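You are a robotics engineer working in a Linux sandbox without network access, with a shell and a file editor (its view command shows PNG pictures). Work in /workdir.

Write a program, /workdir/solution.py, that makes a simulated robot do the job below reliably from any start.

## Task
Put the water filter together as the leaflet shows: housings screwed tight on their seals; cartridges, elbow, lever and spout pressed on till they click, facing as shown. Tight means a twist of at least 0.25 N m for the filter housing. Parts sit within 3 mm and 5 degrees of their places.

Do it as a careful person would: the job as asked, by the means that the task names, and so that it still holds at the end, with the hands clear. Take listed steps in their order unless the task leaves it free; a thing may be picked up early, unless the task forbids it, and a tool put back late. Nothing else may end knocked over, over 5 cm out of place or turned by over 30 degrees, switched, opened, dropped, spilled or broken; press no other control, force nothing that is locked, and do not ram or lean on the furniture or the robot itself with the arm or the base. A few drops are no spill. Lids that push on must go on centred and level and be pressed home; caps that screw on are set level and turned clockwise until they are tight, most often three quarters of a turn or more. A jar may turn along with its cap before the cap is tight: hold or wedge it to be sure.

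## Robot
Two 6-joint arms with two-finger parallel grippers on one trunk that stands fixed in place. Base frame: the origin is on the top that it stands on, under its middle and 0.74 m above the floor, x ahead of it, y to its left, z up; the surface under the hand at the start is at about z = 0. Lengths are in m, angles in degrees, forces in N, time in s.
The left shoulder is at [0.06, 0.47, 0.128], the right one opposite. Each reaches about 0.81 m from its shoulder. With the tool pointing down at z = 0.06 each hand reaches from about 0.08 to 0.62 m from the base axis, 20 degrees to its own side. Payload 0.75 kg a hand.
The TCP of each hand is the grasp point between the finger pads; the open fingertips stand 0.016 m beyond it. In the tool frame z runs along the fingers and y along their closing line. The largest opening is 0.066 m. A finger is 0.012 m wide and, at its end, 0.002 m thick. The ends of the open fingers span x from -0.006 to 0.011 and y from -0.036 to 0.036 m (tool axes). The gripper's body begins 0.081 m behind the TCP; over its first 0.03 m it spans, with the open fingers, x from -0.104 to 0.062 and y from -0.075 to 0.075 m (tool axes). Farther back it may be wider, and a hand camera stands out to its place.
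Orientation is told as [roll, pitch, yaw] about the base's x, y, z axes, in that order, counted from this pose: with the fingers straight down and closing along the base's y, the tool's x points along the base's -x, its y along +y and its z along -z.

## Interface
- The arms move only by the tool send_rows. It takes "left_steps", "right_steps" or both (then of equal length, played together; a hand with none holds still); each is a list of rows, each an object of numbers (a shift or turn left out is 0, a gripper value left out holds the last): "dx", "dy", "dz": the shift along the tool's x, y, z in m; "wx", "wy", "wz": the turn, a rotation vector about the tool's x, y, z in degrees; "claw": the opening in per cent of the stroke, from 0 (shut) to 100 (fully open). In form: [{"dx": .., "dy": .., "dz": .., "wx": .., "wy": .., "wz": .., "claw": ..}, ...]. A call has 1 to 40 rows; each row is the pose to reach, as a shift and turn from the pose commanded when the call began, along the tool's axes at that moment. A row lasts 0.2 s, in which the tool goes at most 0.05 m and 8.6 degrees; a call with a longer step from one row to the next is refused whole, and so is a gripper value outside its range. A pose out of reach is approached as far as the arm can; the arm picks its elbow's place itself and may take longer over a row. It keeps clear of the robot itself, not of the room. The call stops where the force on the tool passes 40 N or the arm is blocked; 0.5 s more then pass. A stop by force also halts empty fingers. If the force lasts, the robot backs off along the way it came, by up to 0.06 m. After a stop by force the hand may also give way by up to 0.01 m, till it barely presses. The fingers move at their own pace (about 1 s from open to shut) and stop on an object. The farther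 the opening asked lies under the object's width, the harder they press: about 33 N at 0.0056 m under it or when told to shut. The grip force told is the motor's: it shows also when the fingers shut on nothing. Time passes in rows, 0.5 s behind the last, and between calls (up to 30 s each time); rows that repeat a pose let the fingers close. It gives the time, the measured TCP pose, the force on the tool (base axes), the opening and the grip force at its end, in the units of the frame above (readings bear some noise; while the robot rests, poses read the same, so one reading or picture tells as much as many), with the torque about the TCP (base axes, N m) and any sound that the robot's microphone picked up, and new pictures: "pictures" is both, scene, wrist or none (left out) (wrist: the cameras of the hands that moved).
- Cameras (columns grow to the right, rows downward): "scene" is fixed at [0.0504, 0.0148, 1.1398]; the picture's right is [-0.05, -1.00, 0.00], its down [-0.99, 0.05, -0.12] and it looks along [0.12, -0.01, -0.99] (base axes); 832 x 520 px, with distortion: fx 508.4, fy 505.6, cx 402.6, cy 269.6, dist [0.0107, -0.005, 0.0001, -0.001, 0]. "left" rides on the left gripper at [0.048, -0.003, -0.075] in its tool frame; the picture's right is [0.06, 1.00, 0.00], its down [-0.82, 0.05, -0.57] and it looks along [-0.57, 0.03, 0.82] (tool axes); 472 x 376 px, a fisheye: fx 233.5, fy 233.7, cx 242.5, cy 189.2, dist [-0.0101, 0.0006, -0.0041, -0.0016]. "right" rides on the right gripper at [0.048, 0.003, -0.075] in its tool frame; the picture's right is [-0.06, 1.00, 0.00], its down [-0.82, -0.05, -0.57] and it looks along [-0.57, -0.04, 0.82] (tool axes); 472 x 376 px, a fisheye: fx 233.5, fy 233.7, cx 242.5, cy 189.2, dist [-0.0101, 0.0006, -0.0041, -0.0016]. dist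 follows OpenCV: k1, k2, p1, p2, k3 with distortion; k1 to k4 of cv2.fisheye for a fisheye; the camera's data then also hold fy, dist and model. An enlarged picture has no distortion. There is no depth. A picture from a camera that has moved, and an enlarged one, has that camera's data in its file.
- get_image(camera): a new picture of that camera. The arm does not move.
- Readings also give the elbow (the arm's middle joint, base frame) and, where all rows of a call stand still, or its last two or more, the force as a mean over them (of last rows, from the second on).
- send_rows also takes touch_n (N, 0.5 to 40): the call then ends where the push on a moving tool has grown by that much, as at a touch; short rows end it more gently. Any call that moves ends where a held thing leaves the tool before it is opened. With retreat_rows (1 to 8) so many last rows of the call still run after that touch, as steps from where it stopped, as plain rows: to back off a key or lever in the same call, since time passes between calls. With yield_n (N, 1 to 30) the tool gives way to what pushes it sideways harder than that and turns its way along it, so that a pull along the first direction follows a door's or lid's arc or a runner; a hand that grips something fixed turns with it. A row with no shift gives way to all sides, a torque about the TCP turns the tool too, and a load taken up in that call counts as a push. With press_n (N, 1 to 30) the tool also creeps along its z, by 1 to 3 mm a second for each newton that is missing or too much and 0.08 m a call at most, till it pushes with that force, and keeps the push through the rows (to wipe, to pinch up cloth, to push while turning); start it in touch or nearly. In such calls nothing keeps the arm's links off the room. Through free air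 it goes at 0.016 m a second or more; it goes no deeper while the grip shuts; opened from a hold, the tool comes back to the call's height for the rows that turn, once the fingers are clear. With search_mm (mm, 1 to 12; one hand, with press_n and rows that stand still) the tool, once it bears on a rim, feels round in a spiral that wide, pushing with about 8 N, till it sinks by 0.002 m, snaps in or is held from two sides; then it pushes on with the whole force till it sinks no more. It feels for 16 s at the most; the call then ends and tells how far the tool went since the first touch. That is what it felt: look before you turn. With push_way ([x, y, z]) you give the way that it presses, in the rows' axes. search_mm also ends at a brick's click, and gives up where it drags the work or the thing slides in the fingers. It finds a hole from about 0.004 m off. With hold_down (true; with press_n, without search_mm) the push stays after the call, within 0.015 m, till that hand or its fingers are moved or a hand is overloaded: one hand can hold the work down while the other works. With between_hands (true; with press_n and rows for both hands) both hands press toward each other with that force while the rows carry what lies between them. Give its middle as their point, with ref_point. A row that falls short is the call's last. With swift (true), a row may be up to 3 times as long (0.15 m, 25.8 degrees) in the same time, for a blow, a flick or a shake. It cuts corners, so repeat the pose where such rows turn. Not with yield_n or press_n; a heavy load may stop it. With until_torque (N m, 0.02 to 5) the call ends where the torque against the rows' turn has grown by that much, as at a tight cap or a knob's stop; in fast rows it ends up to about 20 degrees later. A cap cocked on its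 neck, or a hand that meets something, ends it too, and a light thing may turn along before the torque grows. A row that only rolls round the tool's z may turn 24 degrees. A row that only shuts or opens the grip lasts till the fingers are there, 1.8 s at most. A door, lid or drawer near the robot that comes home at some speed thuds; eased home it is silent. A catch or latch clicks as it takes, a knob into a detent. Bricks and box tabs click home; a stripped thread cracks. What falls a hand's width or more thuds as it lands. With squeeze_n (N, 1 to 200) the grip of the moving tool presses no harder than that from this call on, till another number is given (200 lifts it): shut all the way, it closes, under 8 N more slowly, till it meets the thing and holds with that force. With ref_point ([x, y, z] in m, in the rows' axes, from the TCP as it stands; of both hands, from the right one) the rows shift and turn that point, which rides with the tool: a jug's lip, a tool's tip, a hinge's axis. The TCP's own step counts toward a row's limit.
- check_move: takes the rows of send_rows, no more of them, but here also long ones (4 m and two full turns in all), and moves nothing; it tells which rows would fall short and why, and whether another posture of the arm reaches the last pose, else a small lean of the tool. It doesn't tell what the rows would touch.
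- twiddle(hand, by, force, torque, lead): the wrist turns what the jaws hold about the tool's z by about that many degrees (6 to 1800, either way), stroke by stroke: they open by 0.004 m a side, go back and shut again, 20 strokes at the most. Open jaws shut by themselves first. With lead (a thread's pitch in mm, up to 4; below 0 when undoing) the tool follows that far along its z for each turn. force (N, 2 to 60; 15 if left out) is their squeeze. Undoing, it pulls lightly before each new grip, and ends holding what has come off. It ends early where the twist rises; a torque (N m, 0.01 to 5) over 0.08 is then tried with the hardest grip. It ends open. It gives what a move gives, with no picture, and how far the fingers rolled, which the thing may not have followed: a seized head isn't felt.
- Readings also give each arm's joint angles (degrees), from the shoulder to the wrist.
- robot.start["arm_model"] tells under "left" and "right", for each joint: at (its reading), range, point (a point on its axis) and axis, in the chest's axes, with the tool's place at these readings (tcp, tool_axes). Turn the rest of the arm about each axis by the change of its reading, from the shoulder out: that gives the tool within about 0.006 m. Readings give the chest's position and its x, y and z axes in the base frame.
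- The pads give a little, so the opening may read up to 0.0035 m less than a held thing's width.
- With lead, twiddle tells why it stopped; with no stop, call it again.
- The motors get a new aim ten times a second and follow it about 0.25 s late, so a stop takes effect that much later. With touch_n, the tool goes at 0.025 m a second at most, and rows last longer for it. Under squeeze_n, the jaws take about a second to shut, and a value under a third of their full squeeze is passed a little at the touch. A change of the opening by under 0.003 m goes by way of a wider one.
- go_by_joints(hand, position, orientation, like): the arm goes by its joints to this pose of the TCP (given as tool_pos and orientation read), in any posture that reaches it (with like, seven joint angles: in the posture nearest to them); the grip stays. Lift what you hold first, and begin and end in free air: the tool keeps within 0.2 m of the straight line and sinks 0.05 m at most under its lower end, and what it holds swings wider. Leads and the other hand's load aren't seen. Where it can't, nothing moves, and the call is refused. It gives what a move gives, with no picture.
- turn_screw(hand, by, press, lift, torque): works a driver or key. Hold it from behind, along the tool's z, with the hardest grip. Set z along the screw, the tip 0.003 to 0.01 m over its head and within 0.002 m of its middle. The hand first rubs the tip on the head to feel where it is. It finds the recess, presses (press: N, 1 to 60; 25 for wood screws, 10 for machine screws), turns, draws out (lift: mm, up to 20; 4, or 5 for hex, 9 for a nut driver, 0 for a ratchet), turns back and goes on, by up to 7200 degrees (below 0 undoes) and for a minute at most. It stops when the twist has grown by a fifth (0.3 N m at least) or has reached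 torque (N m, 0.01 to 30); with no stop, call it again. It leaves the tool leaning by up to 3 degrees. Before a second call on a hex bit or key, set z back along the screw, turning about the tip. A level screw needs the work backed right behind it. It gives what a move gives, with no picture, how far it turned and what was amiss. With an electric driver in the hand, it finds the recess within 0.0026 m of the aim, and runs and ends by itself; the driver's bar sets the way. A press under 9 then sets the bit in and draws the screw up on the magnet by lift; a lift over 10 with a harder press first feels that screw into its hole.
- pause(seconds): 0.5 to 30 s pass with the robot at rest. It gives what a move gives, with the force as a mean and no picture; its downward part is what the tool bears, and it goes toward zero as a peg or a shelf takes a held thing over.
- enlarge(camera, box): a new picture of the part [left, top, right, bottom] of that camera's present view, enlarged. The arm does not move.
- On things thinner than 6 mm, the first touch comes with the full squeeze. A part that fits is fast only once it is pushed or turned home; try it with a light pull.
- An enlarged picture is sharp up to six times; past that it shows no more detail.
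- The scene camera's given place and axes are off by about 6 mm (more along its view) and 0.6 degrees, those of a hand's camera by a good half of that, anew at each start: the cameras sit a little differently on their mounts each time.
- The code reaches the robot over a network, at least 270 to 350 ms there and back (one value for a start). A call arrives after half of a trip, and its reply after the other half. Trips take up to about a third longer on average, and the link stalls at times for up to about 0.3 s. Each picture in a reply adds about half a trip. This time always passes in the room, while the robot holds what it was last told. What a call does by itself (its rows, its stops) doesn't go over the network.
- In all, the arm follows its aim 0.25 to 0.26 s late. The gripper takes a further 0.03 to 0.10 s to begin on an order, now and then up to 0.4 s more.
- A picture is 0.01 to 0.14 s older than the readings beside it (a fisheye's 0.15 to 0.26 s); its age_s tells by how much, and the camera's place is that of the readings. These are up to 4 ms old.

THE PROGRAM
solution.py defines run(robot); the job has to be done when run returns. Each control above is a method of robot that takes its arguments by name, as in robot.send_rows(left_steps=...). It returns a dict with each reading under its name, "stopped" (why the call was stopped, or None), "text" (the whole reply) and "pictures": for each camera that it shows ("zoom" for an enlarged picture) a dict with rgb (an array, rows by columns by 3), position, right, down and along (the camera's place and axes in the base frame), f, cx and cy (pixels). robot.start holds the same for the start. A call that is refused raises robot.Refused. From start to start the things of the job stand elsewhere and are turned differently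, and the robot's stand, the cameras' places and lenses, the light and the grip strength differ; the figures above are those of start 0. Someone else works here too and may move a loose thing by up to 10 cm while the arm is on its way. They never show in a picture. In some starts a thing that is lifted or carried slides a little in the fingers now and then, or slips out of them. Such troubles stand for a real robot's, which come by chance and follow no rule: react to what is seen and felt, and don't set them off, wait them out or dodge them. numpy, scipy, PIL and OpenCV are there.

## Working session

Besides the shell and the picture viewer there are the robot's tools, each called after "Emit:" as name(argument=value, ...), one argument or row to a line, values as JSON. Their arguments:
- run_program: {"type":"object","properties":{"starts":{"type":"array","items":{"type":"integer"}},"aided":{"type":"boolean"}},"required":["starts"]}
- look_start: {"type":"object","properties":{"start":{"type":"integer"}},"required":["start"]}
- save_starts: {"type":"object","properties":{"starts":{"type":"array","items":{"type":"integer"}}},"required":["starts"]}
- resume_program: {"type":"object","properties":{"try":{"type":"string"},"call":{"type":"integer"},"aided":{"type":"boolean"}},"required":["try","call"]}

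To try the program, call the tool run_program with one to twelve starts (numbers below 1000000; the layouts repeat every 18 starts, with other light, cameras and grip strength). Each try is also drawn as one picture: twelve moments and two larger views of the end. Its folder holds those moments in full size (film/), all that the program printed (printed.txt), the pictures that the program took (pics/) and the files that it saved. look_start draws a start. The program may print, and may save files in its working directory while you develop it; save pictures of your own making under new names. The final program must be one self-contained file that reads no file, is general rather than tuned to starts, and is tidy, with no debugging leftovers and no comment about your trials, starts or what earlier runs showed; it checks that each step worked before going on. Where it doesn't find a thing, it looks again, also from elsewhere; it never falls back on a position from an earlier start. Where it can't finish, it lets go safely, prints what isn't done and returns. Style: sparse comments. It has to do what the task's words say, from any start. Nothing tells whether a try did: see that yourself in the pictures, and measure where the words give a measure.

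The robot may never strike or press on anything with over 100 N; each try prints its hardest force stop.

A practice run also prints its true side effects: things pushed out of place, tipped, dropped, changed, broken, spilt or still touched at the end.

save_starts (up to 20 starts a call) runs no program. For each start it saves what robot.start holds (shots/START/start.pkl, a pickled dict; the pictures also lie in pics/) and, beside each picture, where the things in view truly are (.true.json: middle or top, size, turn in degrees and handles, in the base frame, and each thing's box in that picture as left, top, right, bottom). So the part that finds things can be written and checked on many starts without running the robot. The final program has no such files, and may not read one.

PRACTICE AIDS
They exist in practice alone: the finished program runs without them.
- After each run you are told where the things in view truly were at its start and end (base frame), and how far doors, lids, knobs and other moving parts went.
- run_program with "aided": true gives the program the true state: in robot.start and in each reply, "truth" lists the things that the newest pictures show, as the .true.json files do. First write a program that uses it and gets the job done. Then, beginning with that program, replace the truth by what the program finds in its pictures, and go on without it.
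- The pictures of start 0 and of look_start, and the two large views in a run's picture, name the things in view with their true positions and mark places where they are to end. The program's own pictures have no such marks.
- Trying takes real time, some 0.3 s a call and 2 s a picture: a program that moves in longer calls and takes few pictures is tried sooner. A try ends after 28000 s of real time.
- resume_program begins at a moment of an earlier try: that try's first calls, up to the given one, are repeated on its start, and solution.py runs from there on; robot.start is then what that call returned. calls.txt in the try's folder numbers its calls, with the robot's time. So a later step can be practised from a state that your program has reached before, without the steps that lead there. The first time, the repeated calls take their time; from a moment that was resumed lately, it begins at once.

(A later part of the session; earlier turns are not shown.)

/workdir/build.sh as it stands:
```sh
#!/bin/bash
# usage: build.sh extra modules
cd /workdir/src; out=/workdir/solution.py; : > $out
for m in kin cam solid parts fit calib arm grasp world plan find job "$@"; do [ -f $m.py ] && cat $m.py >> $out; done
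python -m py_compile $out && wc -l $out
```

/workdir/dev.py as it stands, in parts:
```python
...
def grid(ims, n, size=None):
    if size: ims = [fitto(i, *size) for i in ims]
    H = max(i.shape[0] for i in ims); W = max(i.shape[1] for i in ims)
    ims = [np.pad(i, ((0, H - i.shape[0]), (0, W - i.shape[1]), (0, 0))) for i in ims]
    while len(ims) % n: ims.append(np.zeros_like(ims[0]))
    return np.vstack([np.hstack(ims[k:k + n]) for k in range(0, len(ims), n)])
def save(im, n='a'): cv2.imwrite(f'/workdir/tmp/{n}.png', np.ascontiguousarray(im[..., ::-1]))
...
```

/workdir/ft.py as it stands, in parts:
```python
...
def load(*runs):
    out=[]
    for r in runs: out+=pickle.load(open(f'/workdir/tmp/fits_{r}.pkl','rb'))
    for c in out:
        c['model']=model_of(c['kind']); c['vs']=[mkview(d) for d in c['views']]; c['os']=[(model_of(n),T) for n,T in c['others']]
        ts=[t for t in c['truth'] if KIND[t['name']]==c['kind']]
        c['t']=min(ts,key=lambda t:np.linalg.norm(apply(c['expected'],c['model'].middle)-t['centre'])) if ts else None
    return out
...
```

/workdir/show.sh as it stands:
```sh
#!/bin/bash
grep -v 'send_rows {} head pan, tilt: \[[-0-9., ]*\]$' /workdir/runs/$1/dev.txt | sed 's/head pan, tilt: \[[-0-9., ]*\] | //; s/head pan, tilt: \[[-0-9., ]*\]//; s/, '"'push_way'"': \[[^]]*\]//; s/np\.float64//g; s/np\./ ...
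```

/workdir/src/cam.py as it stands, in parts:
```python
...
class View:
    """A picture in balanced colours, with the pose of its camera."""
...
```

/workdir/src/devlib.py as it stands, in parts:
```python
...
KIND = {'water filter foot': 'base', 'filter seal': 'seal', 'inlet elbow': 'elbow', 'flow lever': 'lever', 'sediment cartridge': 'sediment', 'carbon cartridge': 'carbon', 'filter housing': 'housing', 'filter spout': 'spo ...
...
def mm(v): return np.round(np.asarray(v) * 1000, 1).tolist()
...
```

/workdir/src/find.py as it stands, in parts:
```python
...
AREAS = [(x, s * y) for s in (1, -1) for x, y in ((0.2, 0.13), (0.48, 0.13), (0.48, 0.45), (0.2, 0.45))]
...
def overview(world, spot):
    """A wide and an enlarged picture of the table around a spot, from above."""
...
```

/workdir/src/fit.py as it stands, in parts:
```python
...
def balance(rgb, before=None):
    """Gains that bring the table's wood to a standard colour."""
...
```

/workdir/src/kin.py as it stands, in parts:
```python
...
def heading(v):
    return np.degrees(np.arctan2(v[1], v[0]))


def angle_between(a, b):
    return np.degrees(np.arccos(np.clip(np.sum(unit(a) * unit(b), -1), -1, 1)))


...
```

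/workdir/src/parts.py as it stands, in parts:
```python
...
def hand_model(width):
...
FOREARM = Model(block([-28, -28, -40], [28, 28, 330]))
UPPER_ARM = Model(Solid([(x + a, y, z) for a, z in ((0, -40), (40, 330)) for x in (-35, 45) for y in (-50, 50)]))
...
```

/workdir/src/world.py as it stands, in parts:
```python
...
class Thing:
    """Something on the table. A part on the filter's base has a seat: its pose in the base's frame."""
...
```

```bash
cd /workdir && cat src/devlib.py src/exp.py src/exp1.py dev.py replay.py mont.py
```

```text
import pickle, time, os, sys
KIND = {'water filter foot': 'base', 'filter seal': 'seal', 'inlet elbow': 'elbow', 'flow lever': 'lever', 'sediment cartridge': 'sediment', 'carbon cartridge': 'carbon', 'filter housing': 'housing', 'filter spout': 'spout', 'grey cartridge tray': 'tray', 'grey housing tray': 'tray', 'filter leaflet': 'leaflet'}
def overlay(view, items, scale=1, crop=None, col=(0, 255, 0), others=()):
    im = cv2.resize(view.rgb, None, fx=scale, fy=scale, interpolation=cv2.INTER_CUBIC)
    allp = [np.zeros((0, 2))]
    for k, (model, T) in enumerate(items):
        p, uv, n, a, b = contour(view, model, T, [it for j, it in enumerate(items) if j != k] + list(others))
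        allp.append(uv)
        for u in uv:
            cv2.circle(im, tuple(np.round(((u + 0.5) * scale - 0.5) * 8).astype(int)), 5, col, -1, cv2.LINE_AA, 3)
    if crop is not None:
        uv = np.vstack(allp)
        if len(uv):
            lo = np.maximum(0, (uv.min(0) - crop) * scale).astype(int); hi = ((uv.max(0) + crop) * scale).astype(int)
            im = im[lo[1]:hi[1], lo[0]:hi[0]]
    return im
def true_pose(t, flip=0):
    kind = KIND[t['name']]; c = np.array(t['centre'])
    if kind in ('base', 'tray', 'leaflet'): return pose(rz(t['yaw'] + (0 if kind == 'base' else 0)), [c[0], c[1], 0])
    R = rz(t['yaw'])
    if t['tilt'] > 30: R = R @ rx(-t['tilt'] if flip else t['tilt'])
    return pose(R, c - R @ MODELS[kind].middle)
def mm(v): return np.round(np.asarray(v) * 1000, 1).tolist()
def dg(v): return np.round(np.degrees(v), 1).tolist()
def pg(g): return '%s %s' % (mm(g[:3]), dg(g[3:]))
class Recorder:
    def __init__(self, robot):
        self.robot, self.start, self.Refused, self.n, self.truth = robot, robot.start, robot.Refused, 0, {}
        self.seen, self.known = [], {}; self.f = open('log.pkl', 'wb'); self.log = open('dev.txt', 'w'); self.keep('start', {}, robot.start)
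    def say(self, *a):
        print('[%d %.0fs]' % (self.n - 1, self.t), *a, file=self.log, flush=True)
    def keep(self, name, args, r):
        d = {k: v for k, v in r.items() if k not in ('pictures', 'arm_model')}; d['pics'] = {}
        self.t = r.get('t', getattr(self, 't', 0))
        for c, p in (r.get('pictures') or {}).items():
            n = 'p%04d_%s.png' % (self.n, c); cv2.imwrite(n, p['rgb'][..., ::-1], [cv2.IMWRITE_PNG_COMPRESSION, 1])
            d['pics'][c] = dict({k: v for k, v in p.items() if k != 'rgb'}, file=n)
        if r.get('pictures') and r.get('truth'):
            self.seen = r['truth']
            for t in self.seen:
                same = [k for k, o in self.known.items() if k[0] == t['name'] and o not in self.seen]
                two = t['name'] in ('filter seal', 'filter housing'); same.sort(key=lambda k: np.linalg.norm(np.subtract(self.known[k]['centre'], t['centre'])))
                have = sum(k[0] == t['name'] for k in self.known)
                if t in self.known.values(): continue
                self.known[same[0] if same and (have > two or np.linalg.norm(np.subtract(self.known[same[0]]['centre'], t['centre'])) < 0.02) else (t['name'], have)] = t
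        d.update(call=name, args=args, cpu=time.process_time()); pickle.dump(d, self.f); self.f.flush(); self.n += 1; self.last = r
        if 'left_wrist_force' in r: self.forces = r
        if name in ('send_rows', 'twiddle', 'go_by_joints'):
            extra = [l for l in r['text'].split('\n') if not l.startswith(('t:', 'left_', 'right_', 'chest', 'left joints', 'right joints', 'truth', 'picture', 'head pan', 'stops so far')) and l.strip()]
            if extra: self.say(name, {k: v for k, v in args.items() if 'steps' not in k}, ' | '.join(extra)[:420])
    def __getattr__(self, name):
        def call(**args):
            r = getattr(self.robot, name)(**args); self.keep(name, args, r); return r
        return call


def nearest_truth(thing):
    ts = [t for t in REC.known.values() if KIND[t['name']] == thing.kind]
    return min(ts, key=lambda t: np.linalg.norm(thing.middle - t['centre'])) if ts else None
def truth_of(thing):
    t = nearest_truth(thing)
    return 'not seen' if not t else 'est-true %s yaw %.1f/%.0f tilt %.1f/%d' % (mm(thing.middle - t['centre']), heading(thing.T[:, 0]), t['yaw'], angle_between(thing.T[:3, 2], Z), t['tilt'])
def true_seat(thing):
    t = nearest_truth(thing); b = [t for t in REC.seen if KIND[t['name']] == 'base']
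    if not t or not b: return 'not seen'
    return 'TRUE mid %s yaw %.0f tilt %d' % (mm(apply(inv(true_pose(b[0])), t['centre'])), (t['yaw'] - b[0]['yaw'] + 180) % 360 - 180, t['tilt'])
def force_of(arm): return 'F %s T %s' % (np.round(REC.forces[arm.side + '_wrist_force']).astype(int).tolist(), REC.forces[arm.side + '_wrist_torque'])
def note(*a): REC.say(*a)
def snap(tag, view, world, *things):
    cv2.imwrite('o%04d_%s.jpg' % (REC.n, tag), overlay(view, [(t.model, t.T) for t in things], others=[(t.model, t.T) for t in world.things if t not in things])[..., ::-1])

def keep_views(world, views):
    pickle.dump(([(v.rgb, world.gains[v.side], v.side, v.T, v.f, v.fy, v.centre, v.fisheye, v.k, [T for m, T in v.blockers]) for v in views], [(t.kind, t.T, t.seat) for t in world.things], list(REC.known.values())), open('views%04d.pkl' % REC.n, 'wb'))
def dev_drop(arm, step): pass
def dev_steps(steps): return steps
main = run
def run(robot):
    global REC
    REC = R = Recorder(robot)
    try:
        main(R)
    except Exception:
        import traceback; R.say(traceback.format_exc()); print(traceback.format_exc()[-500:])
    R.say('END cpu', time.process_time())
def dev_steps(steps): return []
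import json, pickle, glob, sys, os, time
ALL = 'kin cam solid parts fit calib arm grasp world plan find job'
for f in os.environ.get('MODS', ALL).split():
    if os.path.exists(f'/workdir/src/{f}.py'): exec(compile(open(f'/workdir/src/{f}.py').read(), f'/workdir/src/{f}.py', 'exec'))
exec(open('/workdir/src/devlib.py').read())
def shot(i): return pickle.load(open(f'/workdir/shots/{i}/start.pkl', 'rb'))
def truth(i):
    th = {}
    for c in ['scene', 'left', 'right']:
        for t in json.load(open(f'/workdir/shots/{i}/pics/000_{c}.true.json'))['things']:
            th[(t['name'], tuple(t['centre']))] = t
    return list(th.values())
def load_log(d):
    out = []
    with open(f'/workdir/runs/{d}/log.pkl', 'rb') as f:
        while True:
            try: out.append(pickle.load(f))
            except Exception: return out
def load_pic(d, p):
    return dict(p, rgb=cv2.imread(f'/workdir/runs/{d}/' + p['file'])[..., ::-1].copy())
def grid(ims, n, size=None):
    if size: ims = [fitto(i, *size) for i in ims]
    H = max(i.shape[0] for i in ims); W = max(i.shape[1] for i in ims)
    ims = [np.pad(i, ((0, H - i.shape[0]), (0, W - i.shape[1]), (0, 0))) for i in ims]
    while len(ims) % n: ims.append(np.zeros_like(ims[0]))
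    return np.vstack([np.hstack(ims[k:k + n]) for k in range(0, len(ims), n)])
def save(im, n='a'): cv2.imwrite(f'/workdir/tmp/{n}.png', np.ascontiguousarray(im[..., ::-1]))
np.set_printoptions(precision=4, suppress=True, linewidth=170)
def fitto(im, w, h):
    s = min(w / im.shape[1], h / im.shape[0])
    return cv2.resize(im, None, fx=s, fy=s, interpolation=cv2.INTER_AREA if s < 1 else cv2.INTER_CUBIC)
# usage: replay.py RUN [solution file]; re-runs a logged try offline and dumps every Fit's input
import sys, os, pickle, copy, glob
os.environ['MODS']=''
run=sys.argv[1]; src=sys.argv[2] if len(sys.argv)>2 else '/workdir/solution.py'
import numpy as np, cv2
G={'__name__':'sol'}; exec(compile(open(src).read(),src,'exec'),G)
log=[]
with open(f'/workdir/runs/{run}/log.pkl','rb') as f:
    while True:
        try: log.append(pickle.load(f))
        except Exception: break
def full(d):
    r=dict(d); r['pictures']={c:dict(p,rgb=cv2.imread(f'/workdir/runs/{run}/'+p['file'])[...,::-1].copy()) for c,p in d['pics'].items()}; return r
class Done(BaseException): pass
class Robot:
    class Refused(Exception): pass
    def __init__(s): s.start=full(log[0]); s.n=0
    def __getattr__(s,name):
        def call(**a):
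            s.n+=1
            if s.n>=len(log) or log[s.n]['call']!=name: print('diverged',s.n,name); raise Done
            return full(log[s.n])
        return call
os.makedirs(f'/workdir/tmp/rp_{run}',exist_ok=True); os.chdir(f'/workdir/tmp/rp_{run}')
out=[]; Fit=G['Fit']; names={id(m):k for k,m in G['MODELS'].items()}
for k in ('FOREARM','UPPER_ARM','ROBOT_STAND'): names[id(G[k])]=k
def name(m): return names.get(id(m)) or ('hand',float(2*m.solids[-2].corners[:,1].min()))
init=Fit.__init__
def hook(self,views,model,expected,doubt,others=(),start=None,widest=40):
    init(self,views,model,expected,doubt,others,start,widest)
    f=sys._getframe(1); chain=[]
    while f and len(chain)<3: chain.append(f.f_code.co_name); f=f.f_back
    vs=[dict(rgb=v.rgb,gain=(v.image.reshape(-1,3).sum(0)/v.rgb.reshape(-1,3).sum(0)),f=v.f,fy=v.fy,centre=v.centre,model=v.model,k=v.k,T=v.T.copy(),side=v.side,blockers=[(name(m),T) for m,T in v.blockers]) for v in views]
    out.append(dict(run=run,n=R.n,by=chain,views=vs,kind=name(model),expected=expected.copy(),doubt=doubt,others=[(name(m),T) for m,T in others],T=self.T,score=self.score,count=self.count,truth=G['REC'].seen))
Fit.__init__=hook
class Quiet:
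    def __getattr__(s,n): return (lambda *a,**k:True) if n=='imwrite' else getattr(cv2,n)
G['cv2']=Quiet(); G['snap']=lambda *a:None
R=Robot()
try: G['run'](R)
except Done: pass
print(run,len(out),'fits',R.n,len(log))
pickle.dump(out,open(f'/workdir/tmp/fits_{run}.pkl','wb'))
import sys,cv2,numpy as np
n=int(sys.argv[1]); s=int(sys.argv[2]); ims=[cv2.imread(f) for f in sys.argv[3:]]
ims=[cv2.resize(i,None,fx=s/max(i.shape[:2]),fy=s/max(i.shape[:2]),interpolation=cv2.INTER_AREA) if max(i.shape[:2])!=s else i for i in ims]
H=max(i.shape[0] for i in ims); W=max(i.shape[1] for i in ims)
ims=[np.pad(i,((0,H-i.shape[0]),(0,W-i.shape[1]),(0,0))) for i in ims]
while len(ims)%n: ims.append(0*ims[0])
cv2.imwrite('/workdir/tmp/a.png',np.vstack([np.hstack(ims[k:k+n]) for k in range(0,len(ims),n)]))
```

```bash
cd /workdir && ./build.sh devlib exp exp1
```

```text
1838 /workdir/solution.py
```

Emit:
run_program(
  starts=[0,1,2],
  aided=true,
)

```text
start 0: the program ran to its end; ended at 209 s after 72 calls; force stops 0; side effects: none; picture: runs/016_start0/film.png
truly, at the start (base frame, m): water filter foot middle [0.301, 0.024, 0.03], turned 94.0 degrees; filter seal middle [0.262, 0.412, 0.015], turned 92.0 degrees; filter seal middle [0.267, 0.302, 0.015], turned 92.0 degrees; inlet elbow middle [0.322, 0.174, 0.008], turned -122.0 degrees; flow lever middle [0.161, -0.283, 0.013], turned 96.0 degrees; sediment cartridge middle [0.447, 0.073, 0.05], turned -136.0 degrees; carbon cartridge middle [0.39, 0.468, 0.054], turned -57.0 degrees; filter housing middle [0.233, -0.2, 0.076], turned 58.0 degrees; filter housing middle [0.555, -0.262, 0.072], turned 119.0 degrees; filter spout middle [0.38, -0.274, 0.088], turned -99.0 degrees; grey cartridge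 tray middle [0.34, 0.36, 0.01], turned -88.0 degrees; grey housing tray middle [0.316, -0.264, 0.01], turned -99.0 degrees; filter leaflet middle [0.625, 0.06, 0.133], turned -90.0 degrees
truly, at the end (base frame, m): water filter foot middle [0.301, 0.024, 0.03], turned 94.0 degrees; filter seal middle [0.262, 0.412, 0.015], turned 92.0 degrees; filter seal middle [0.267, 0.302, 0.015], turned 92.0 degrees; inlet elbow middle [0.322, 0.174, 0.008], turned -122.0 degrees; flow lever middle [0.161, -0.283, 0.013], turned 96.0 degrees; sediment cartridge middle [0.447, 0.073, 0.05], turned -136.0 degrees; carbon cartridge middle [0.39, 0.468, 0.054], turned -57.0 degrees; filter housing middle [0.233, -0.2, 0.076], turned 58.0 degrees; filter housing middle [0.555, -0.262, 0.072], turned 119.0 degrees; filter spout middle [0.38, -0.274, 0.088], turned -99.0 degrees; grey cartridge tray middle [0.34, 0.36, 0.01], turned -88.0 degrees; grey housing tray middle [0.316, -0.264, 0.01], turned -99.0 degrees

start 1: the program ran to its end; ended at 211 s after 72 calls; force stops 0; side effects: none; picture: runs/016_start1/film.png
truly, at the start (base frame, m): water filter foot middle [0.358, 0.08, 0.03], turned -48.0 degrees; filter seal middle [0.27, 0.48, 0.015], turned 90.0 degrees; filter seal middle [0.27, 0.37, 0.015], turned 90.0 degrees; inlet elbow middle [0.485, 0.381, 0.011], turned 57.0 degrees; flow lever middle [0.155, 0.003, 0.012], turned 38.0 degrees; sediment cartridge middle [0.447, 0.507, 0.054], turned 125.0 degrees; carbon cartridge middle [0.593, 0.416, 0.05], turned -178.0 degrees; filter housing middle [0.226, -0.28, 0.076], turned 136.0 degrees; filter housing middle [0.259, -0.185, 0.076], turned -86.0 degrees; filter spout middle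 [0.378, -0.217, 0.088], turned -94.0 degrees; grey housing tray middle [0.313, -0.213, 0.01], turned -94.0 degrees; filter leaflet middle [0.618, 0.064, 0.133], turned -91.0 degrees; grey cartridge tray middle [0.345, 0.425, 0.01], turned -90.0 degrees
truly, at the end (base frame, m): water filter foot middle [0.358, 0.08, 0.03], turned -48.0 degrees; filter seal middle [0.27, 0.48, 0.015], turned 90.0 degrees; filter seal middle [0.27, 0.37, 0.015], turned 90.0 degrees; inlet elbow middle [0.485, 0.381, 0.011], turned 57.0 degrees; flow lever middle [0.155, 0.003, 0.012], turned 38.0 degrees; sediment cartridge middle [0.447, 0.507, 0.054], turned 125.0 degrees; carbon cartridge middle [0.593, 0.416, 0.05], turned -178.0 degrees; filter housing middle [0.226, -0.28, 0.076], turned 136.0 degrees; filter housing middle [0.259, -0.185, 0.076], turned -86.0 degrees; filter spout middle [0.378, -0.217, 0.088], turned -94.0 degrees; grey cartridge tray middle [0.345, 0.425, 0.01], turned -90.0 degrees

start 2: the program ran to its end; ended at 231 s after 74 calls; force stops 0; side effects: none; picture: runs/016_start2/film.png
truly, at the start (base frame, m): water filter foot middle [0.272, 0.096, 0.03], turned 2.0 degrees; filter seal middle [0.278, 0.456, 0.015], turned 86.0 degrees; filter seal middle [0.27, 0.346, 0.015], turned 86.0 degrees; inlet elbow middle [0.493, 0.431, 0.013], turned 21.0 degrees; flow lever middle [0.336, -0.04, 0.012], turned 84.0 degrees; sediment cartridge middle [0.418, 0.41, 0.054], turned 18.0 degrees; carbon cartridge middle [0.188, 0.349, 0.05], turned -102.0 degrees; filter housing middle [0.349, -0.156, 0.076], turned 121.0 degrees; filter housing middle [0.259, -0.304, 0.076], turned -152.0 degrees; filter spout middle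 [0.409, -0.23, 0.088], turned -93.0 degrees; grey housing tray middle [0.345, -0.228, 0.01], turned -93.0 degrees; grey cartridge tray middle [0.349, 0.396, 0.01], turned -94.0 degrees; filter leaflet middle [0.606, 0.141, 0.133], turned -90.0 degrees
truly, at the end (base frame, m): water filter foot middle [0.272, 0.096, 0.03], turned 2.0 degrees; filter seal middle [0.278, 0.456, 0.015], turned 86.0 degrees; filter seal middle [0.27, 0.346, 0.015], turned 86.0 degrees; inlet elbow middle [0.493, 0.431, 0.013], turned 21.0 degrees; flow lever middle [0.336, -0.04, 0.012], turned 84.0 degrees; sediment cartridge middle [0.418, 0.41, 0.054], turned 18.0 degrees; carbon cartridge middle [0.188, 0.349, 0.05], turned -102.0 degrees; filter housing middle [0.349, -0.156, 0.076], turned 121.0 degrees; filter housing middle [0.259, -0.304, 0.076], turned -152.0 degrees; filter spout middle [0.409, -0.23, 0.088], turned -93.0 degrees; grey cartridge tray middle [0.349, 0.396, 0.01], turned -94.0 degrees
```

```bash
cd /workdir; for s in 0 1 2; do ./show.sh 016_start$s | cut -c1-230; done
```

```text
[5 12s]   find base [('0.90','0.90'),('0.61','0.90'),('0.75','0.69'),('0.64','0.69'),('0.60','0.69')] (False,'est-true [-1.6,-5.1,5.3] yaw 94.4/94 tilt 0.0/0')
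[7 19s] cal left 0.93 226.25 True [-0.0,-0.1,0.1,0.7,0.4,1.4]
[9 24s] cal left 0.95 246.2 False [-0.1,-0.3,0.4,0.6,-0.2,0.7]
[11 32s] cal left 0.94 240.70000000000002 True [-0.0,-0.3,0.4,0.6,-0.1,0.9]
[13 36s] cal left 0.96 216.05 False [0.0,-0.3,0.4,0.5,-0.1,0.8]
[16 47s] cal right 0.93 233.55 True [-0.2,-0.0,-0.0,1.7,0.5,-0.3]
[18 51s] cal right 0.95 252.0 False [-0.7,0.1,0.1,2.2,0.8,-1.0]
[20 60s] cal right 0.97 229.70000000000002 True [-0.7,0.2,-0.0,2.2,0.8,-1.2]
[22 64s] cal right 0.95 224.9 False [-0.7,-0.0,0.2,2.2,0.8,-1.2]
[22 64s]   judge base None
[22 64s]   find leaflet [] None
[22 64s]   find tray [] None
[22 64s]   find housing [] None
[22 64s]   find carbon [] None
[22 64s]   find seal [] None
[22 64s]   find lever [] None
[22 64s]   find sediment [] None
[22 64s]   find spout [] None
[22 64s]   find elbow [] None
[45 101s]   walls [0.73  0.725]
[45 101s]   judge base 0.89
[45 101s]   find leaflet [('0.86','0.32'),('0.87','0.25'),('0.91','0.17'),('0.93','0.17'),('0.91','0.17')] (False,'est-true [-161.8,78.4,-0.5] yaw -172.1/-90 tilt 0.0/0')
[45 101s]   find tray [('0.82','0.74'),('0.81','0.73'),('0.80','0.72'),('0.81','0.72'),('0.84','0.71')] (False,'est-true [-3.1,3.1,-5.0] yaw 80.8/-99 tilt 0.0/0')
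[45 101s]   find tray [('0.80','0.72'),('0.84','0.71'),('0.80','0.70'),('0.78','0.70'),('0.77','0.53')] (False,'est-true [-4.5,0.7,-5.0] yaw -87.8/-88 tilt 0.0/0')
[45 101s]   rails [0.1  0.09 0.12 0.08 0.   0.1  0.03 0.15]
[45 101s]   find housing [('0.96','0.95'),('0.88','0.89'),('0.81','0.55'),('0.75','0.42'),('0.75','0.41')] (False_,'est-true [-1.3,2.8,-2.1] yaw 5.5/119 tilt 0.9/0')
[45 101s]   find housing [('0.88','0.89'),('0.68','0.23'),('0.66','0.13'),('0.68','0.10'),('0.68','0.09')] (False_,'est-true [-2.6,1.0,-0.8] yaw 0.1/58 tilt 0.4/0')
[45 101s]   find carbon [('0.75','0.84'),('0.74','0.48'),('0.69','0.22'),('0.68','0.19'),('0.63','0.18')] (True,'est-true [-5.3,-1.0,4.1] yaw 7.4/-57 tilt 0.9/0')
[45 101s]   find seal [('0.82','0.87'),('0.70','0.90'),('0.17','0.12'),('0.24','0.10'),('0.18','0.08')] (False_,'est-true [-4.0,1.3,-5.8] yaw -6.7/92 tilt 0.4/0')
[45 101s]   find seal [('0.70','0.90'),('0.17','0.12'),('0.24','0.04'),('0.17','0.04'),('0.16','0.03')] (False,'est-true [-3.0,1.7,-1.2] yaw 0.3/92 tilt 0.2/0')
[45 101s]   find lever [('0.80','0.86'),('0.79','0.82'),('0.66','0.48'),('0.67','0.47'),('0.66','0.47')] (True,'est-true [-3.0,4.0,-4.1] yaw 96.1/96 tilt 6.0/4')
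[45 101s]   find sediment [('0.90','0.93'),('0.72','0.52'),('0.70','0.51'),('0.73','0.49'),('0.72','0.49')] (False_,'est-true [-2.9,0.6,-1.3] yaw 2.7/-136 tilt 2.3/0')
[45 101s]   find spout [('0.72','0.50'),('0.73','0.42'),('0.71','0.40'),('0.78','0.37'),('0.71','0.35')] (False_,'est-true [227.4,517.5,-6.5] yaw -49.7/-99 tilt 2.0/2')
[45 101s]   find elbow [('0.85','0.94'),('0.71','0.75'),('0.71','0.64'),('0.69','0.58'),('0.70','0.52')] (False_,'est-true [-3.4,0.7,-4.1] yaw -120.9/-122 tilt 89.6/90')
[71 173s]   walls [0.73  0.725]
[71 173s]   judge base 0.93
[71 173s]   judge tray 0.76
[71 173s]   judge tray 0.68
[71 173s]   judge housing 0.93
[71 173s]   judge housing 0.96
[71 173s]   judge carbon 0.82
[71 173s]   judge seal 0.85
[71 173s]   judge seal 0.94
[71 173s]   judge lever 0.9
[71 173s]   judge sediment 0.94
[71 173s]   judge elbow 0.86
[71 173s]   find leaflet [('0.79','0.40'),('0.81','0.37'),('0.79','0.28'),('0.82','0.17'),('0.84','0.13')] (False,'est-true [56.4,31.7,-0.5] yaw 19.4/-90 tilt 0.0/0')
[71 173s]   find spout [('0.74','0.52'),('0.77','0.39'),('0.75','0.39'),('0.76','0.33'),('0.78','0.32')] (False_,'est-true [84.4,-352.8,-6.0] yaw -158.3/-99 tilt 4.7/2')
[72 208s] END cpu 150.040887762
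[5 11s]   find base [('0.89','0.86'),('0.83','0.86'),('0.76','0.73'),('0.59','0.50'),('0.61','0.40')] (False,'est-true [-2.3,-2.9,5.4] yaw -47.6/-48 tilt 0.0/0')
[7 19s] cal left 0.9 223.35000000000002 True [-0.1,0.2,-0.3,1.7,-0.5,-0.1]
[9 25s] cal left 0.9 269.15 False [-0.1,0.3,-0.4,1.9,-0.3,0.1]
[11 31s] cal left 0.93 240.40000000000003 True [-0.1,0.0,-0.0,1.4,-0.2,0.3]
[13 38s] cal left 0.92 257.65 False [-0.1,0.2,-0.2,1.4,-0.1,0.3]
[16 47s] cal right 0.95 222.35000000000002 True [-0.4,-0.1,-0.1,1.2,1.2,-0.8]
[18 51s] cal right 0.95 241.25 False [-0.6,-0.1,-0.1,1.5,1.8,-1.0]
[20 59s] cal right 0.94 242.55 True [-0.8,0.1,-0.2,1.6,1.5,-1.6]
[22 63s] cal right 0.95 232.85000000000002 False [-0.9,0.2,-0.3,1.6,1.6,-1.6]
[22 63s]   judge base None
[22 63s]   find leaflet [] None
[22 63s]   find tray [] None
[22 63s]   find housing [] None
[22 63s]   find carbon [] None
[22 63s]   find seal [] None
[22 63s]   find lever [] None
[22 63s]   find sediment [] None
[22 63s]   find spout [] None
[22 63s]   find elbow [] None
[45 102s]   walls [0.73 0.77]
[45 102s]   judge base 0.88
[45 102s]   find leaflet [('0.84','0.10'),('0.85','0.08'),('0.89','0.06'),('0.87','0.04'),('0.91','0.00')] (False,'est-true [94.6,136.8,-0.5] yaw 45.3/-91 tilt 0.0/0')
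[45 102s]   find tray [('0.90','0.82'),('0.86','0.83'),('0.86','0.82'),('0.86','0.79'),('0.88','0.78')] (False,'est-true [-1.9,-1.1,-5.0] yaw -0.2/-90 tilt 0.0/0')
[45 102s]   find tray [('0.86','0.79'),('0.88','0.78'),('0.87','0.78'),('0.86','0.78'),('0.76','0.50')] (False,'est-true [-2.0,1.0,-5.0] yaw 175.7/-94 tilt 0.0/0')
[45 102s]   rails [0.13 0.05 0.12 0.65 0.05 0.12 0.22 0.16]
[45 102s]   find housing [('0.91','0.87'),('0.81','0.79'),('0.78','0.17'),('0.69','0.15'),('0.69','0.14')] (False_,'est-true [-2.5,1.5,-0.7] yaw 0.1/-86 tilt 0.4/0')
[45 102s]   find housing [('0.80','0.81'),('0.60','0.07'),('0.60','0.06'),('0.63','0.05'),('0.64','0.04')] (False_,'est-true [-4.8,-0.4,-0.6] yaw -0.0/136 tilt 1.1/0')
[45 102s]   find carbon [('0.76','0.85'),('0.79','0.55'),('0.79','0.54'),('0.73','0.04'),('0.72','0.03')] (False_,'est-true [1.6,-0.4,-3.2] yaw 2.6/-178 tilt 0.6/0')
[45 102s]   find seal [('0.78','0.84'),('0.65','0.88'),('0.19','0.12'),('0.20','0.09'),('0.08','0.10')] (False,'est-true [-1.7,-0.1,-0.8] yaw -8.7/90 tilt 1.3/0')
[45 102s]   find seal [('0.65','0.88'),('0.19','0.12'),('0.18','0.08'),('0.08','0.10'),('0.08','0.10')] (False,'est-true [-1.5,0.3,-1.1] yaw -1.0/90 tilt 0.3/0')
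[45 102s]   find lever [('0.92','0.94'),('0.75','0.63'),('0.73','0.62'),('0.85','0.57'),('0.72','0.54')] (False_,'est-true [-4.3,1.1,-1.9] yaw 37.2/38 tilt 1.0/0')
[45 102s]   find sediment [('0.86','1.00'),('0.73','0.52'),('0.72','0.52'),('0.70','0.52'),('0.72','0.49')] (False_,'est-true [-0.1,-0.3,-0.9] yaw 0.2/125 tilt 0.2/0')
[45 102s]   find spout [('0.72','0.41'),('0.79','0.38'),('0.70','0.35'),('0.72','0.34'),('0.74','0.28')] (False_,'est-true [270.9,292.4,-77.9] yaw -50.6/-94 tilt 92.0/2')
[45 102s]   find elbow [('0.67','0.86'),('0.68','0.61'),('0.69','0.48'),('0.69','0.43'),('0.68','0.43')] (True,'est-true [-1.1,-1.8,0.7] yaw 57.3/57 tilt 110.5/105')
[71 175s]   walls [0.73 0.77]
[71 175s]   judge base 0.86
[71 175s]   judge tray 0.78
[71 175s]   judge tray 0.79
[71 175s]   judge housing 0.77
[71 175s]   judge housing 0.85
[71 175s]   judge carbon 0.85
[71 175s]   judge seal 0.91
[71 175s]   judge seal 0.94
[71 175s]   judge lever 0.93
[71 175s]   judge sediment 0.99
[71 175s]   judge elbow 0.86
[71 175s]   find leaflet [('0.95','0.21'),('0.94','0.08'),('0.83','0.07'),('0.85','0.04'),('0.95','0.01')] (False,'est-true [79.0,308.2,-0.5] yaw 77.7/-91 tilt 0.0/0')
[71 175s]   find spout [('0.78','0.71'),('0.78','0.35'),('0.81','0.32'),('0.81','0.31'),('0.80','0.30')] (False_,'est-true [-6.0,-3.4,-1.9] yaw -94.1/-94 tilt 2.7/2')
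[72 211s] END cpu 149.97277339
[5 12s]   find base [('0.90','0.91'),('0.76','0.90'),('0.75','0.70'),('0.66','0.45'),('0.63','0.41')] (False,'est-true [-13.5,-0.9,5.2] yaw 5.2/2 tilt 0.0/0')
[7 19s] cal left 0.94 226.55 True [-0.1,-0.3,-0.2,1.0,-0.6,3.8]
[9 26s] cal left 0.95 239.90000000000003 False [-0.0,0.1,-0.2,0.6,0.0,4.8]
[11 32s] cal left 0.96 226.4 True [-0.0,0.1,-0.2,0.4,0.0,5.0]
[14 44s] cal left 0.94 226.55 False [-0.0,0.2,-0.2,0.4,0.1,5.0]
[17 54s] cal right 0.94 245.10000000000002 True [0.2,0.6,0.0,-1.6,0.1,6.8]
[19 61s] cal right 0.93 223.20000000000002 False [-0.3,0.9,-0.3,-1.2,0.7,6.1]
[21 69s] cal right 0.96 231.55 True [-0.2,0.7,-0.3,-1.3,1.0,6.5]
[24 80s] cal right 0.97 243.4 False [-0.1,0.3,0.2,-1.2,0.9,6.7]
[24 80s]   judge base None
[24 80s]   find leaflet [] None
[24 80s]   find tray [] None
[24 80s]   find housing [] None
[24 80s]   find carbon [] None
[24 80s]   find seal [] None
[24 80s]   find lever [] None
[24 80s]   find sediment [] None
[24 80s]   find spout [] None
[24 80s]   find elbow [] None
[47 120s]   walls [0.735 0.765]
[47 120s]   judge base 0.9
[47 120s]   find leaflet [('0.85','0.09'),('0.82','0.09'),('0.83','0.07'),('0.83','0.06'),('0.91','0.00')] (False,'est-true [-2.5,90.9,-0.5] yaw -100.9/-90 tilt 0.0/0')
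[47 120s]   find tray [('0.85','0.85'),('0.86','0.84'),('0.85','0.84'),('0.87','0.76'),('0.86','0.76')] (False,'est-true [-1.1,-3.6,-5.0] yaw -4.5/-94 tilt 0.0/0')
[47 120s]   find tray [('0.87','0.76'),('0.86','0.76'),('0.84','0.76'),('0.85','0.76'),('0.84','0.54')] (False,'est-true [-2.1,-2.2,-5.0] yaw 87.4/-93 tilt 0.0/0')
[47 120s]   rails [0.15 0.08 0.14 0.   0.1  0.09 0.17 0.13]
[47 120s]   find housing [('0.86','0.93'),('0.90','0.90'),('0.64','0.22'),('0.65','0.21'),('0.68','0.15')] (False_,'est-true [-3.4,-2.8,-1.8] yaw -0.3/-152 tilt 0.8/0')
[47 120s]   find housing [('0.90','0.90'),('0.64','0.22'),('0.65','0.21'),('0.68','0.15'),('0.67','0.15')] (False_,'est-true [-1.1,-2.0,-2.5] yaw -1.2/121 tilt 1.1/0')
[47 120s]   find carbon [('0.78','0.96'),('0.76','0.59'),('0.65','0.22'),('0.67','0.09'),('0.66','0.08')] (False_,'est-true [0.5,-0.7,-1.2] yaw -0.8/-102 tilt 1.1/0')
[47 120s]   find seal [('0.94','0.91'),('0.73','0.90'),('0.17','0.14'),('0.24','0.09'),('0.25','0.08')] (False_,'est-true [-0.2,-1.1,-4.8] yaw 1.6/86 tilt 0.8/0')
[47 120s]   find seal [('0.73','0.90'),('0.17','0.14'),('0.25','0.04'),('0.22','0.03'),('0.16','0.05')] (False_,'est-true [0.1,-0.3,-5.9] yaw -0.5/86 tilt 1.3/0')
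[47 120s]   find lever [('0.90','1.00'),('0.90','0.99'),('0.80','0.99'),('0.79','0.62'),('0.79','0.61')] (False_,'est-true [-3.3,-2.3,-2.7] yaw 83.0/84 tilt 0.4/0')
[47 120s]   find sediment [('0.89','0.99'),('0.71','0.57'),('0.74','0.54'),('0.74','0.54'),('0.72','0.50')] (False_,'est-true [0.8,-4.1,-1.6] yaw 1.7/18 tilt 1.1/0')
[47 120s]   find spout [('0.76','0.44'),('0.73','0.44'),('0.71','0.44'),('0.78','0.40'),('0.73','0.41')] (False_,'est-true [271.7,274.3,-81.0] yaw 123.3/-93 tilt 92.7/2')
[47 120s]   find elbow [('0.72','0.68'),('0.72','0.64'),('0.73','0.62'),('0.71','0.60'),('0.71','0.57')] (False_,'est-true [153.7,-262.8,-3.4] yaw 175.8/21 tilt 90.4/90')
[73 195s]   walls [0.735 0.77 ]
[73 195s]   judge base 0.92
[73 195s]   judge tray 0.68
[73 195s]   judge tray 0.77
[73 195s]   judge housing 0.93
[73 195s]   judge housing 0.79
[73 195s]   judge carbon 0.95
[73 195s]   judge seal 0.88
[73 195s]   judge seal 0.94
[73 195s]   judge lever 0.97
[73 195s]   judge sediment 0.99
[73 195s]   find leaflet [('0.91','0.27'),('0.90','0.18'),('0.93','0.13'),('0.93','0.11'),('0.85','0.14')] (False,'est-true [44.2,44.2,-0.5] yaw 77.7/-90 tilt 0.0/0')
[73 195s]   find spout [('0.75','0.38'),('0.74','0.38'),('0.77','0.36'),('0.74','0.36'),('0.76','0.31')] (False_,'est-true [204.3,319.6,-77.9] yaw -50.6/-93 tilt 92.0/2')
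[73 195s]   find elbow [('0.64','0.66'),('0.67','0.64'),('0.67','0.62'),('0.66','0.57'),('0.69','0.52')] (False_,'est-true [177.7,-153.3,-6.2] yaw -167.3/21 tilt 89.9/90')
[74 231s] END cpu 163.781497329
```

```bash
cd /workdir && cat > fv.py <<'EOF'
# offline helpers for the survey views
from dev import *
def note(*a):
    if VERBOSE: print(*a)
VERBOSE = True
def snap(*a): pass
def keep_views(*a): pass
def load_views(path):
    raw, things, truth = pickle.load(open(path, 'rb'))
    views = []
    for rgb, gain, side, T, f, fy, centre, fisheye, k, bl in raw:
        v = View.__new__(View)
        v.rgb, v.side, v.T, v.f, v.fy, v.centre, v.fisheye, v.k = rgb, side, T, f, fy, centre, fisheye, k
        if fisheye: g = balance(rgb, gain)
        v.image = rgb.astype(np.float32) * np.float32(g)
        ms = [hand_model(0.066)], [hand_model(0.066), FOREARM, UPPER_ARM]
        ms = ms[0] + ms[1] if side == 'left' else ms[1] + ms[0]
        v.blockers = list(zip(ms, bl)); views.append(v)
    return views, things, truth
class FakeWorld:
    def __init__(s, things):
        s.things = []; s.refuted = []; s.walls = (0.56, 0.58); s.arms = {}
        for kind, T, seat in things:
            t = Thing(kind, T); t.seat = seat; s.things.append(t)
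    def all(s, kind): return [t for t in s.things if t.kind == kind]
    def scenery(s, *without): return [(t.model, t.T) for t in s.things if t not in without]
def truth_of(thing):
    ts = [t for t in TRUTH if KIND[t['name']] == thing.kind]
    if not ts: return 'not seen'
    t = min(ts, key=lambda t: np.linalg.norm(thing.middle - t['centre']))
    return 'est-true %s yaw %.1f/%.0f tilt %.1f/%d' % (mm(thing.middle - t['centre']), heading(thing.T[:, 0]), t['yaw'], angle_between(thing.T[:3, 2], Z), t['tilt'])
EOF
ls runs/016_start0/views*; python - <<'EOF'
from fv import *
views, things, truth = load_views('runs/016_start0/views0046.pkl')
print([v.rgb.shape for v in views], [round(v.f) for v in views])
save(grid([v.rgb for v in views if not v.fisheye], 4, (480, 420)), 'a')
save(grid([v.rgb for v in views if v.fisheye], 4), 'b')
EOF
```

```text
runs/016_start0/views0023.pkl
runs/016_start0/views0046.pkl
runs/016_start0/views0072.pkl
[(376, 472, 3), (472, 472, 3), (376, 472, 3), (472, 472, 3), (376, 472, 3), (472, 472, 3), (376, 472, 3), (472, 472, 3), (376, 472, 3), (472, 472, 3), (376, 472, 3), (472, 472, 3), (376, 472, 3), (472, 472, 3)] [234, 369, 234, 454, 234, 366, 234, 319, 234, 351, 234, 405, 234, 423]
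```

View /workdir/tmp/a.png

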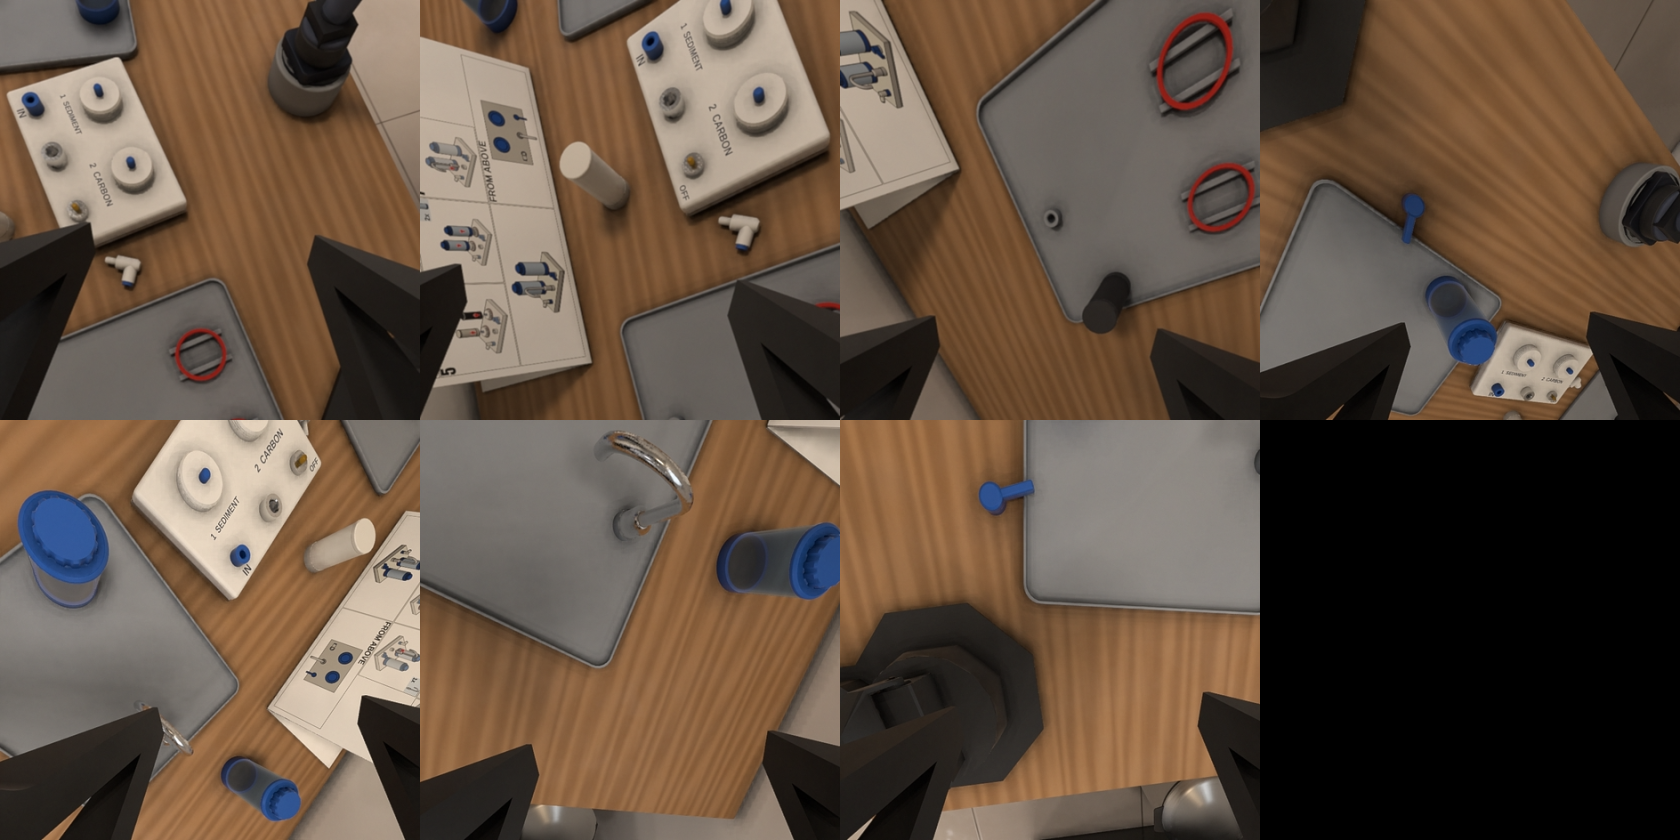

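View /workdir/tmp/b.png

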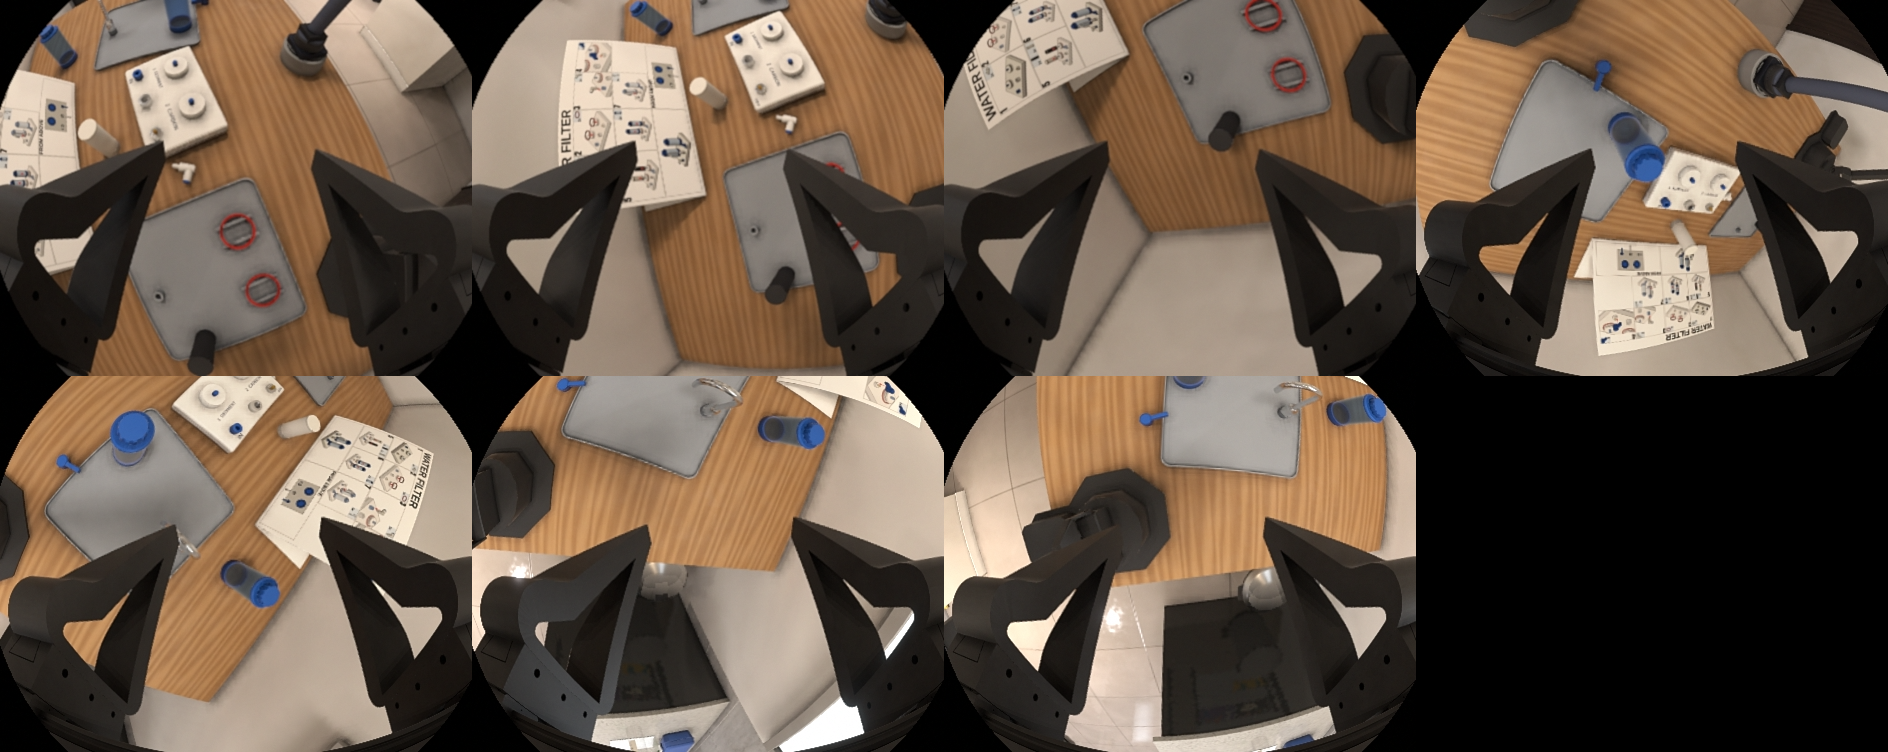

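```bash
cd /workdir && cat > src/exp2.py <<'EOF'
def dev_steps(steps): return []
def take_stock(world, spots=()):
    views = [view for spot in AREAS for view in overview(world, np.array(spot))]
    keep_views(world, views)
EOF
./build.sh devlib exp exp2; (for i in 1 2 3 4 5 6; do sleep 40; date; ps -eo pid,pcpu,nlwp,cmd --sort=-pcpu | head -6 | cut -c1-150; done > tmp/ps.txt 2>&1 &) 
```

```text
1841 /workdir/solution.py
```

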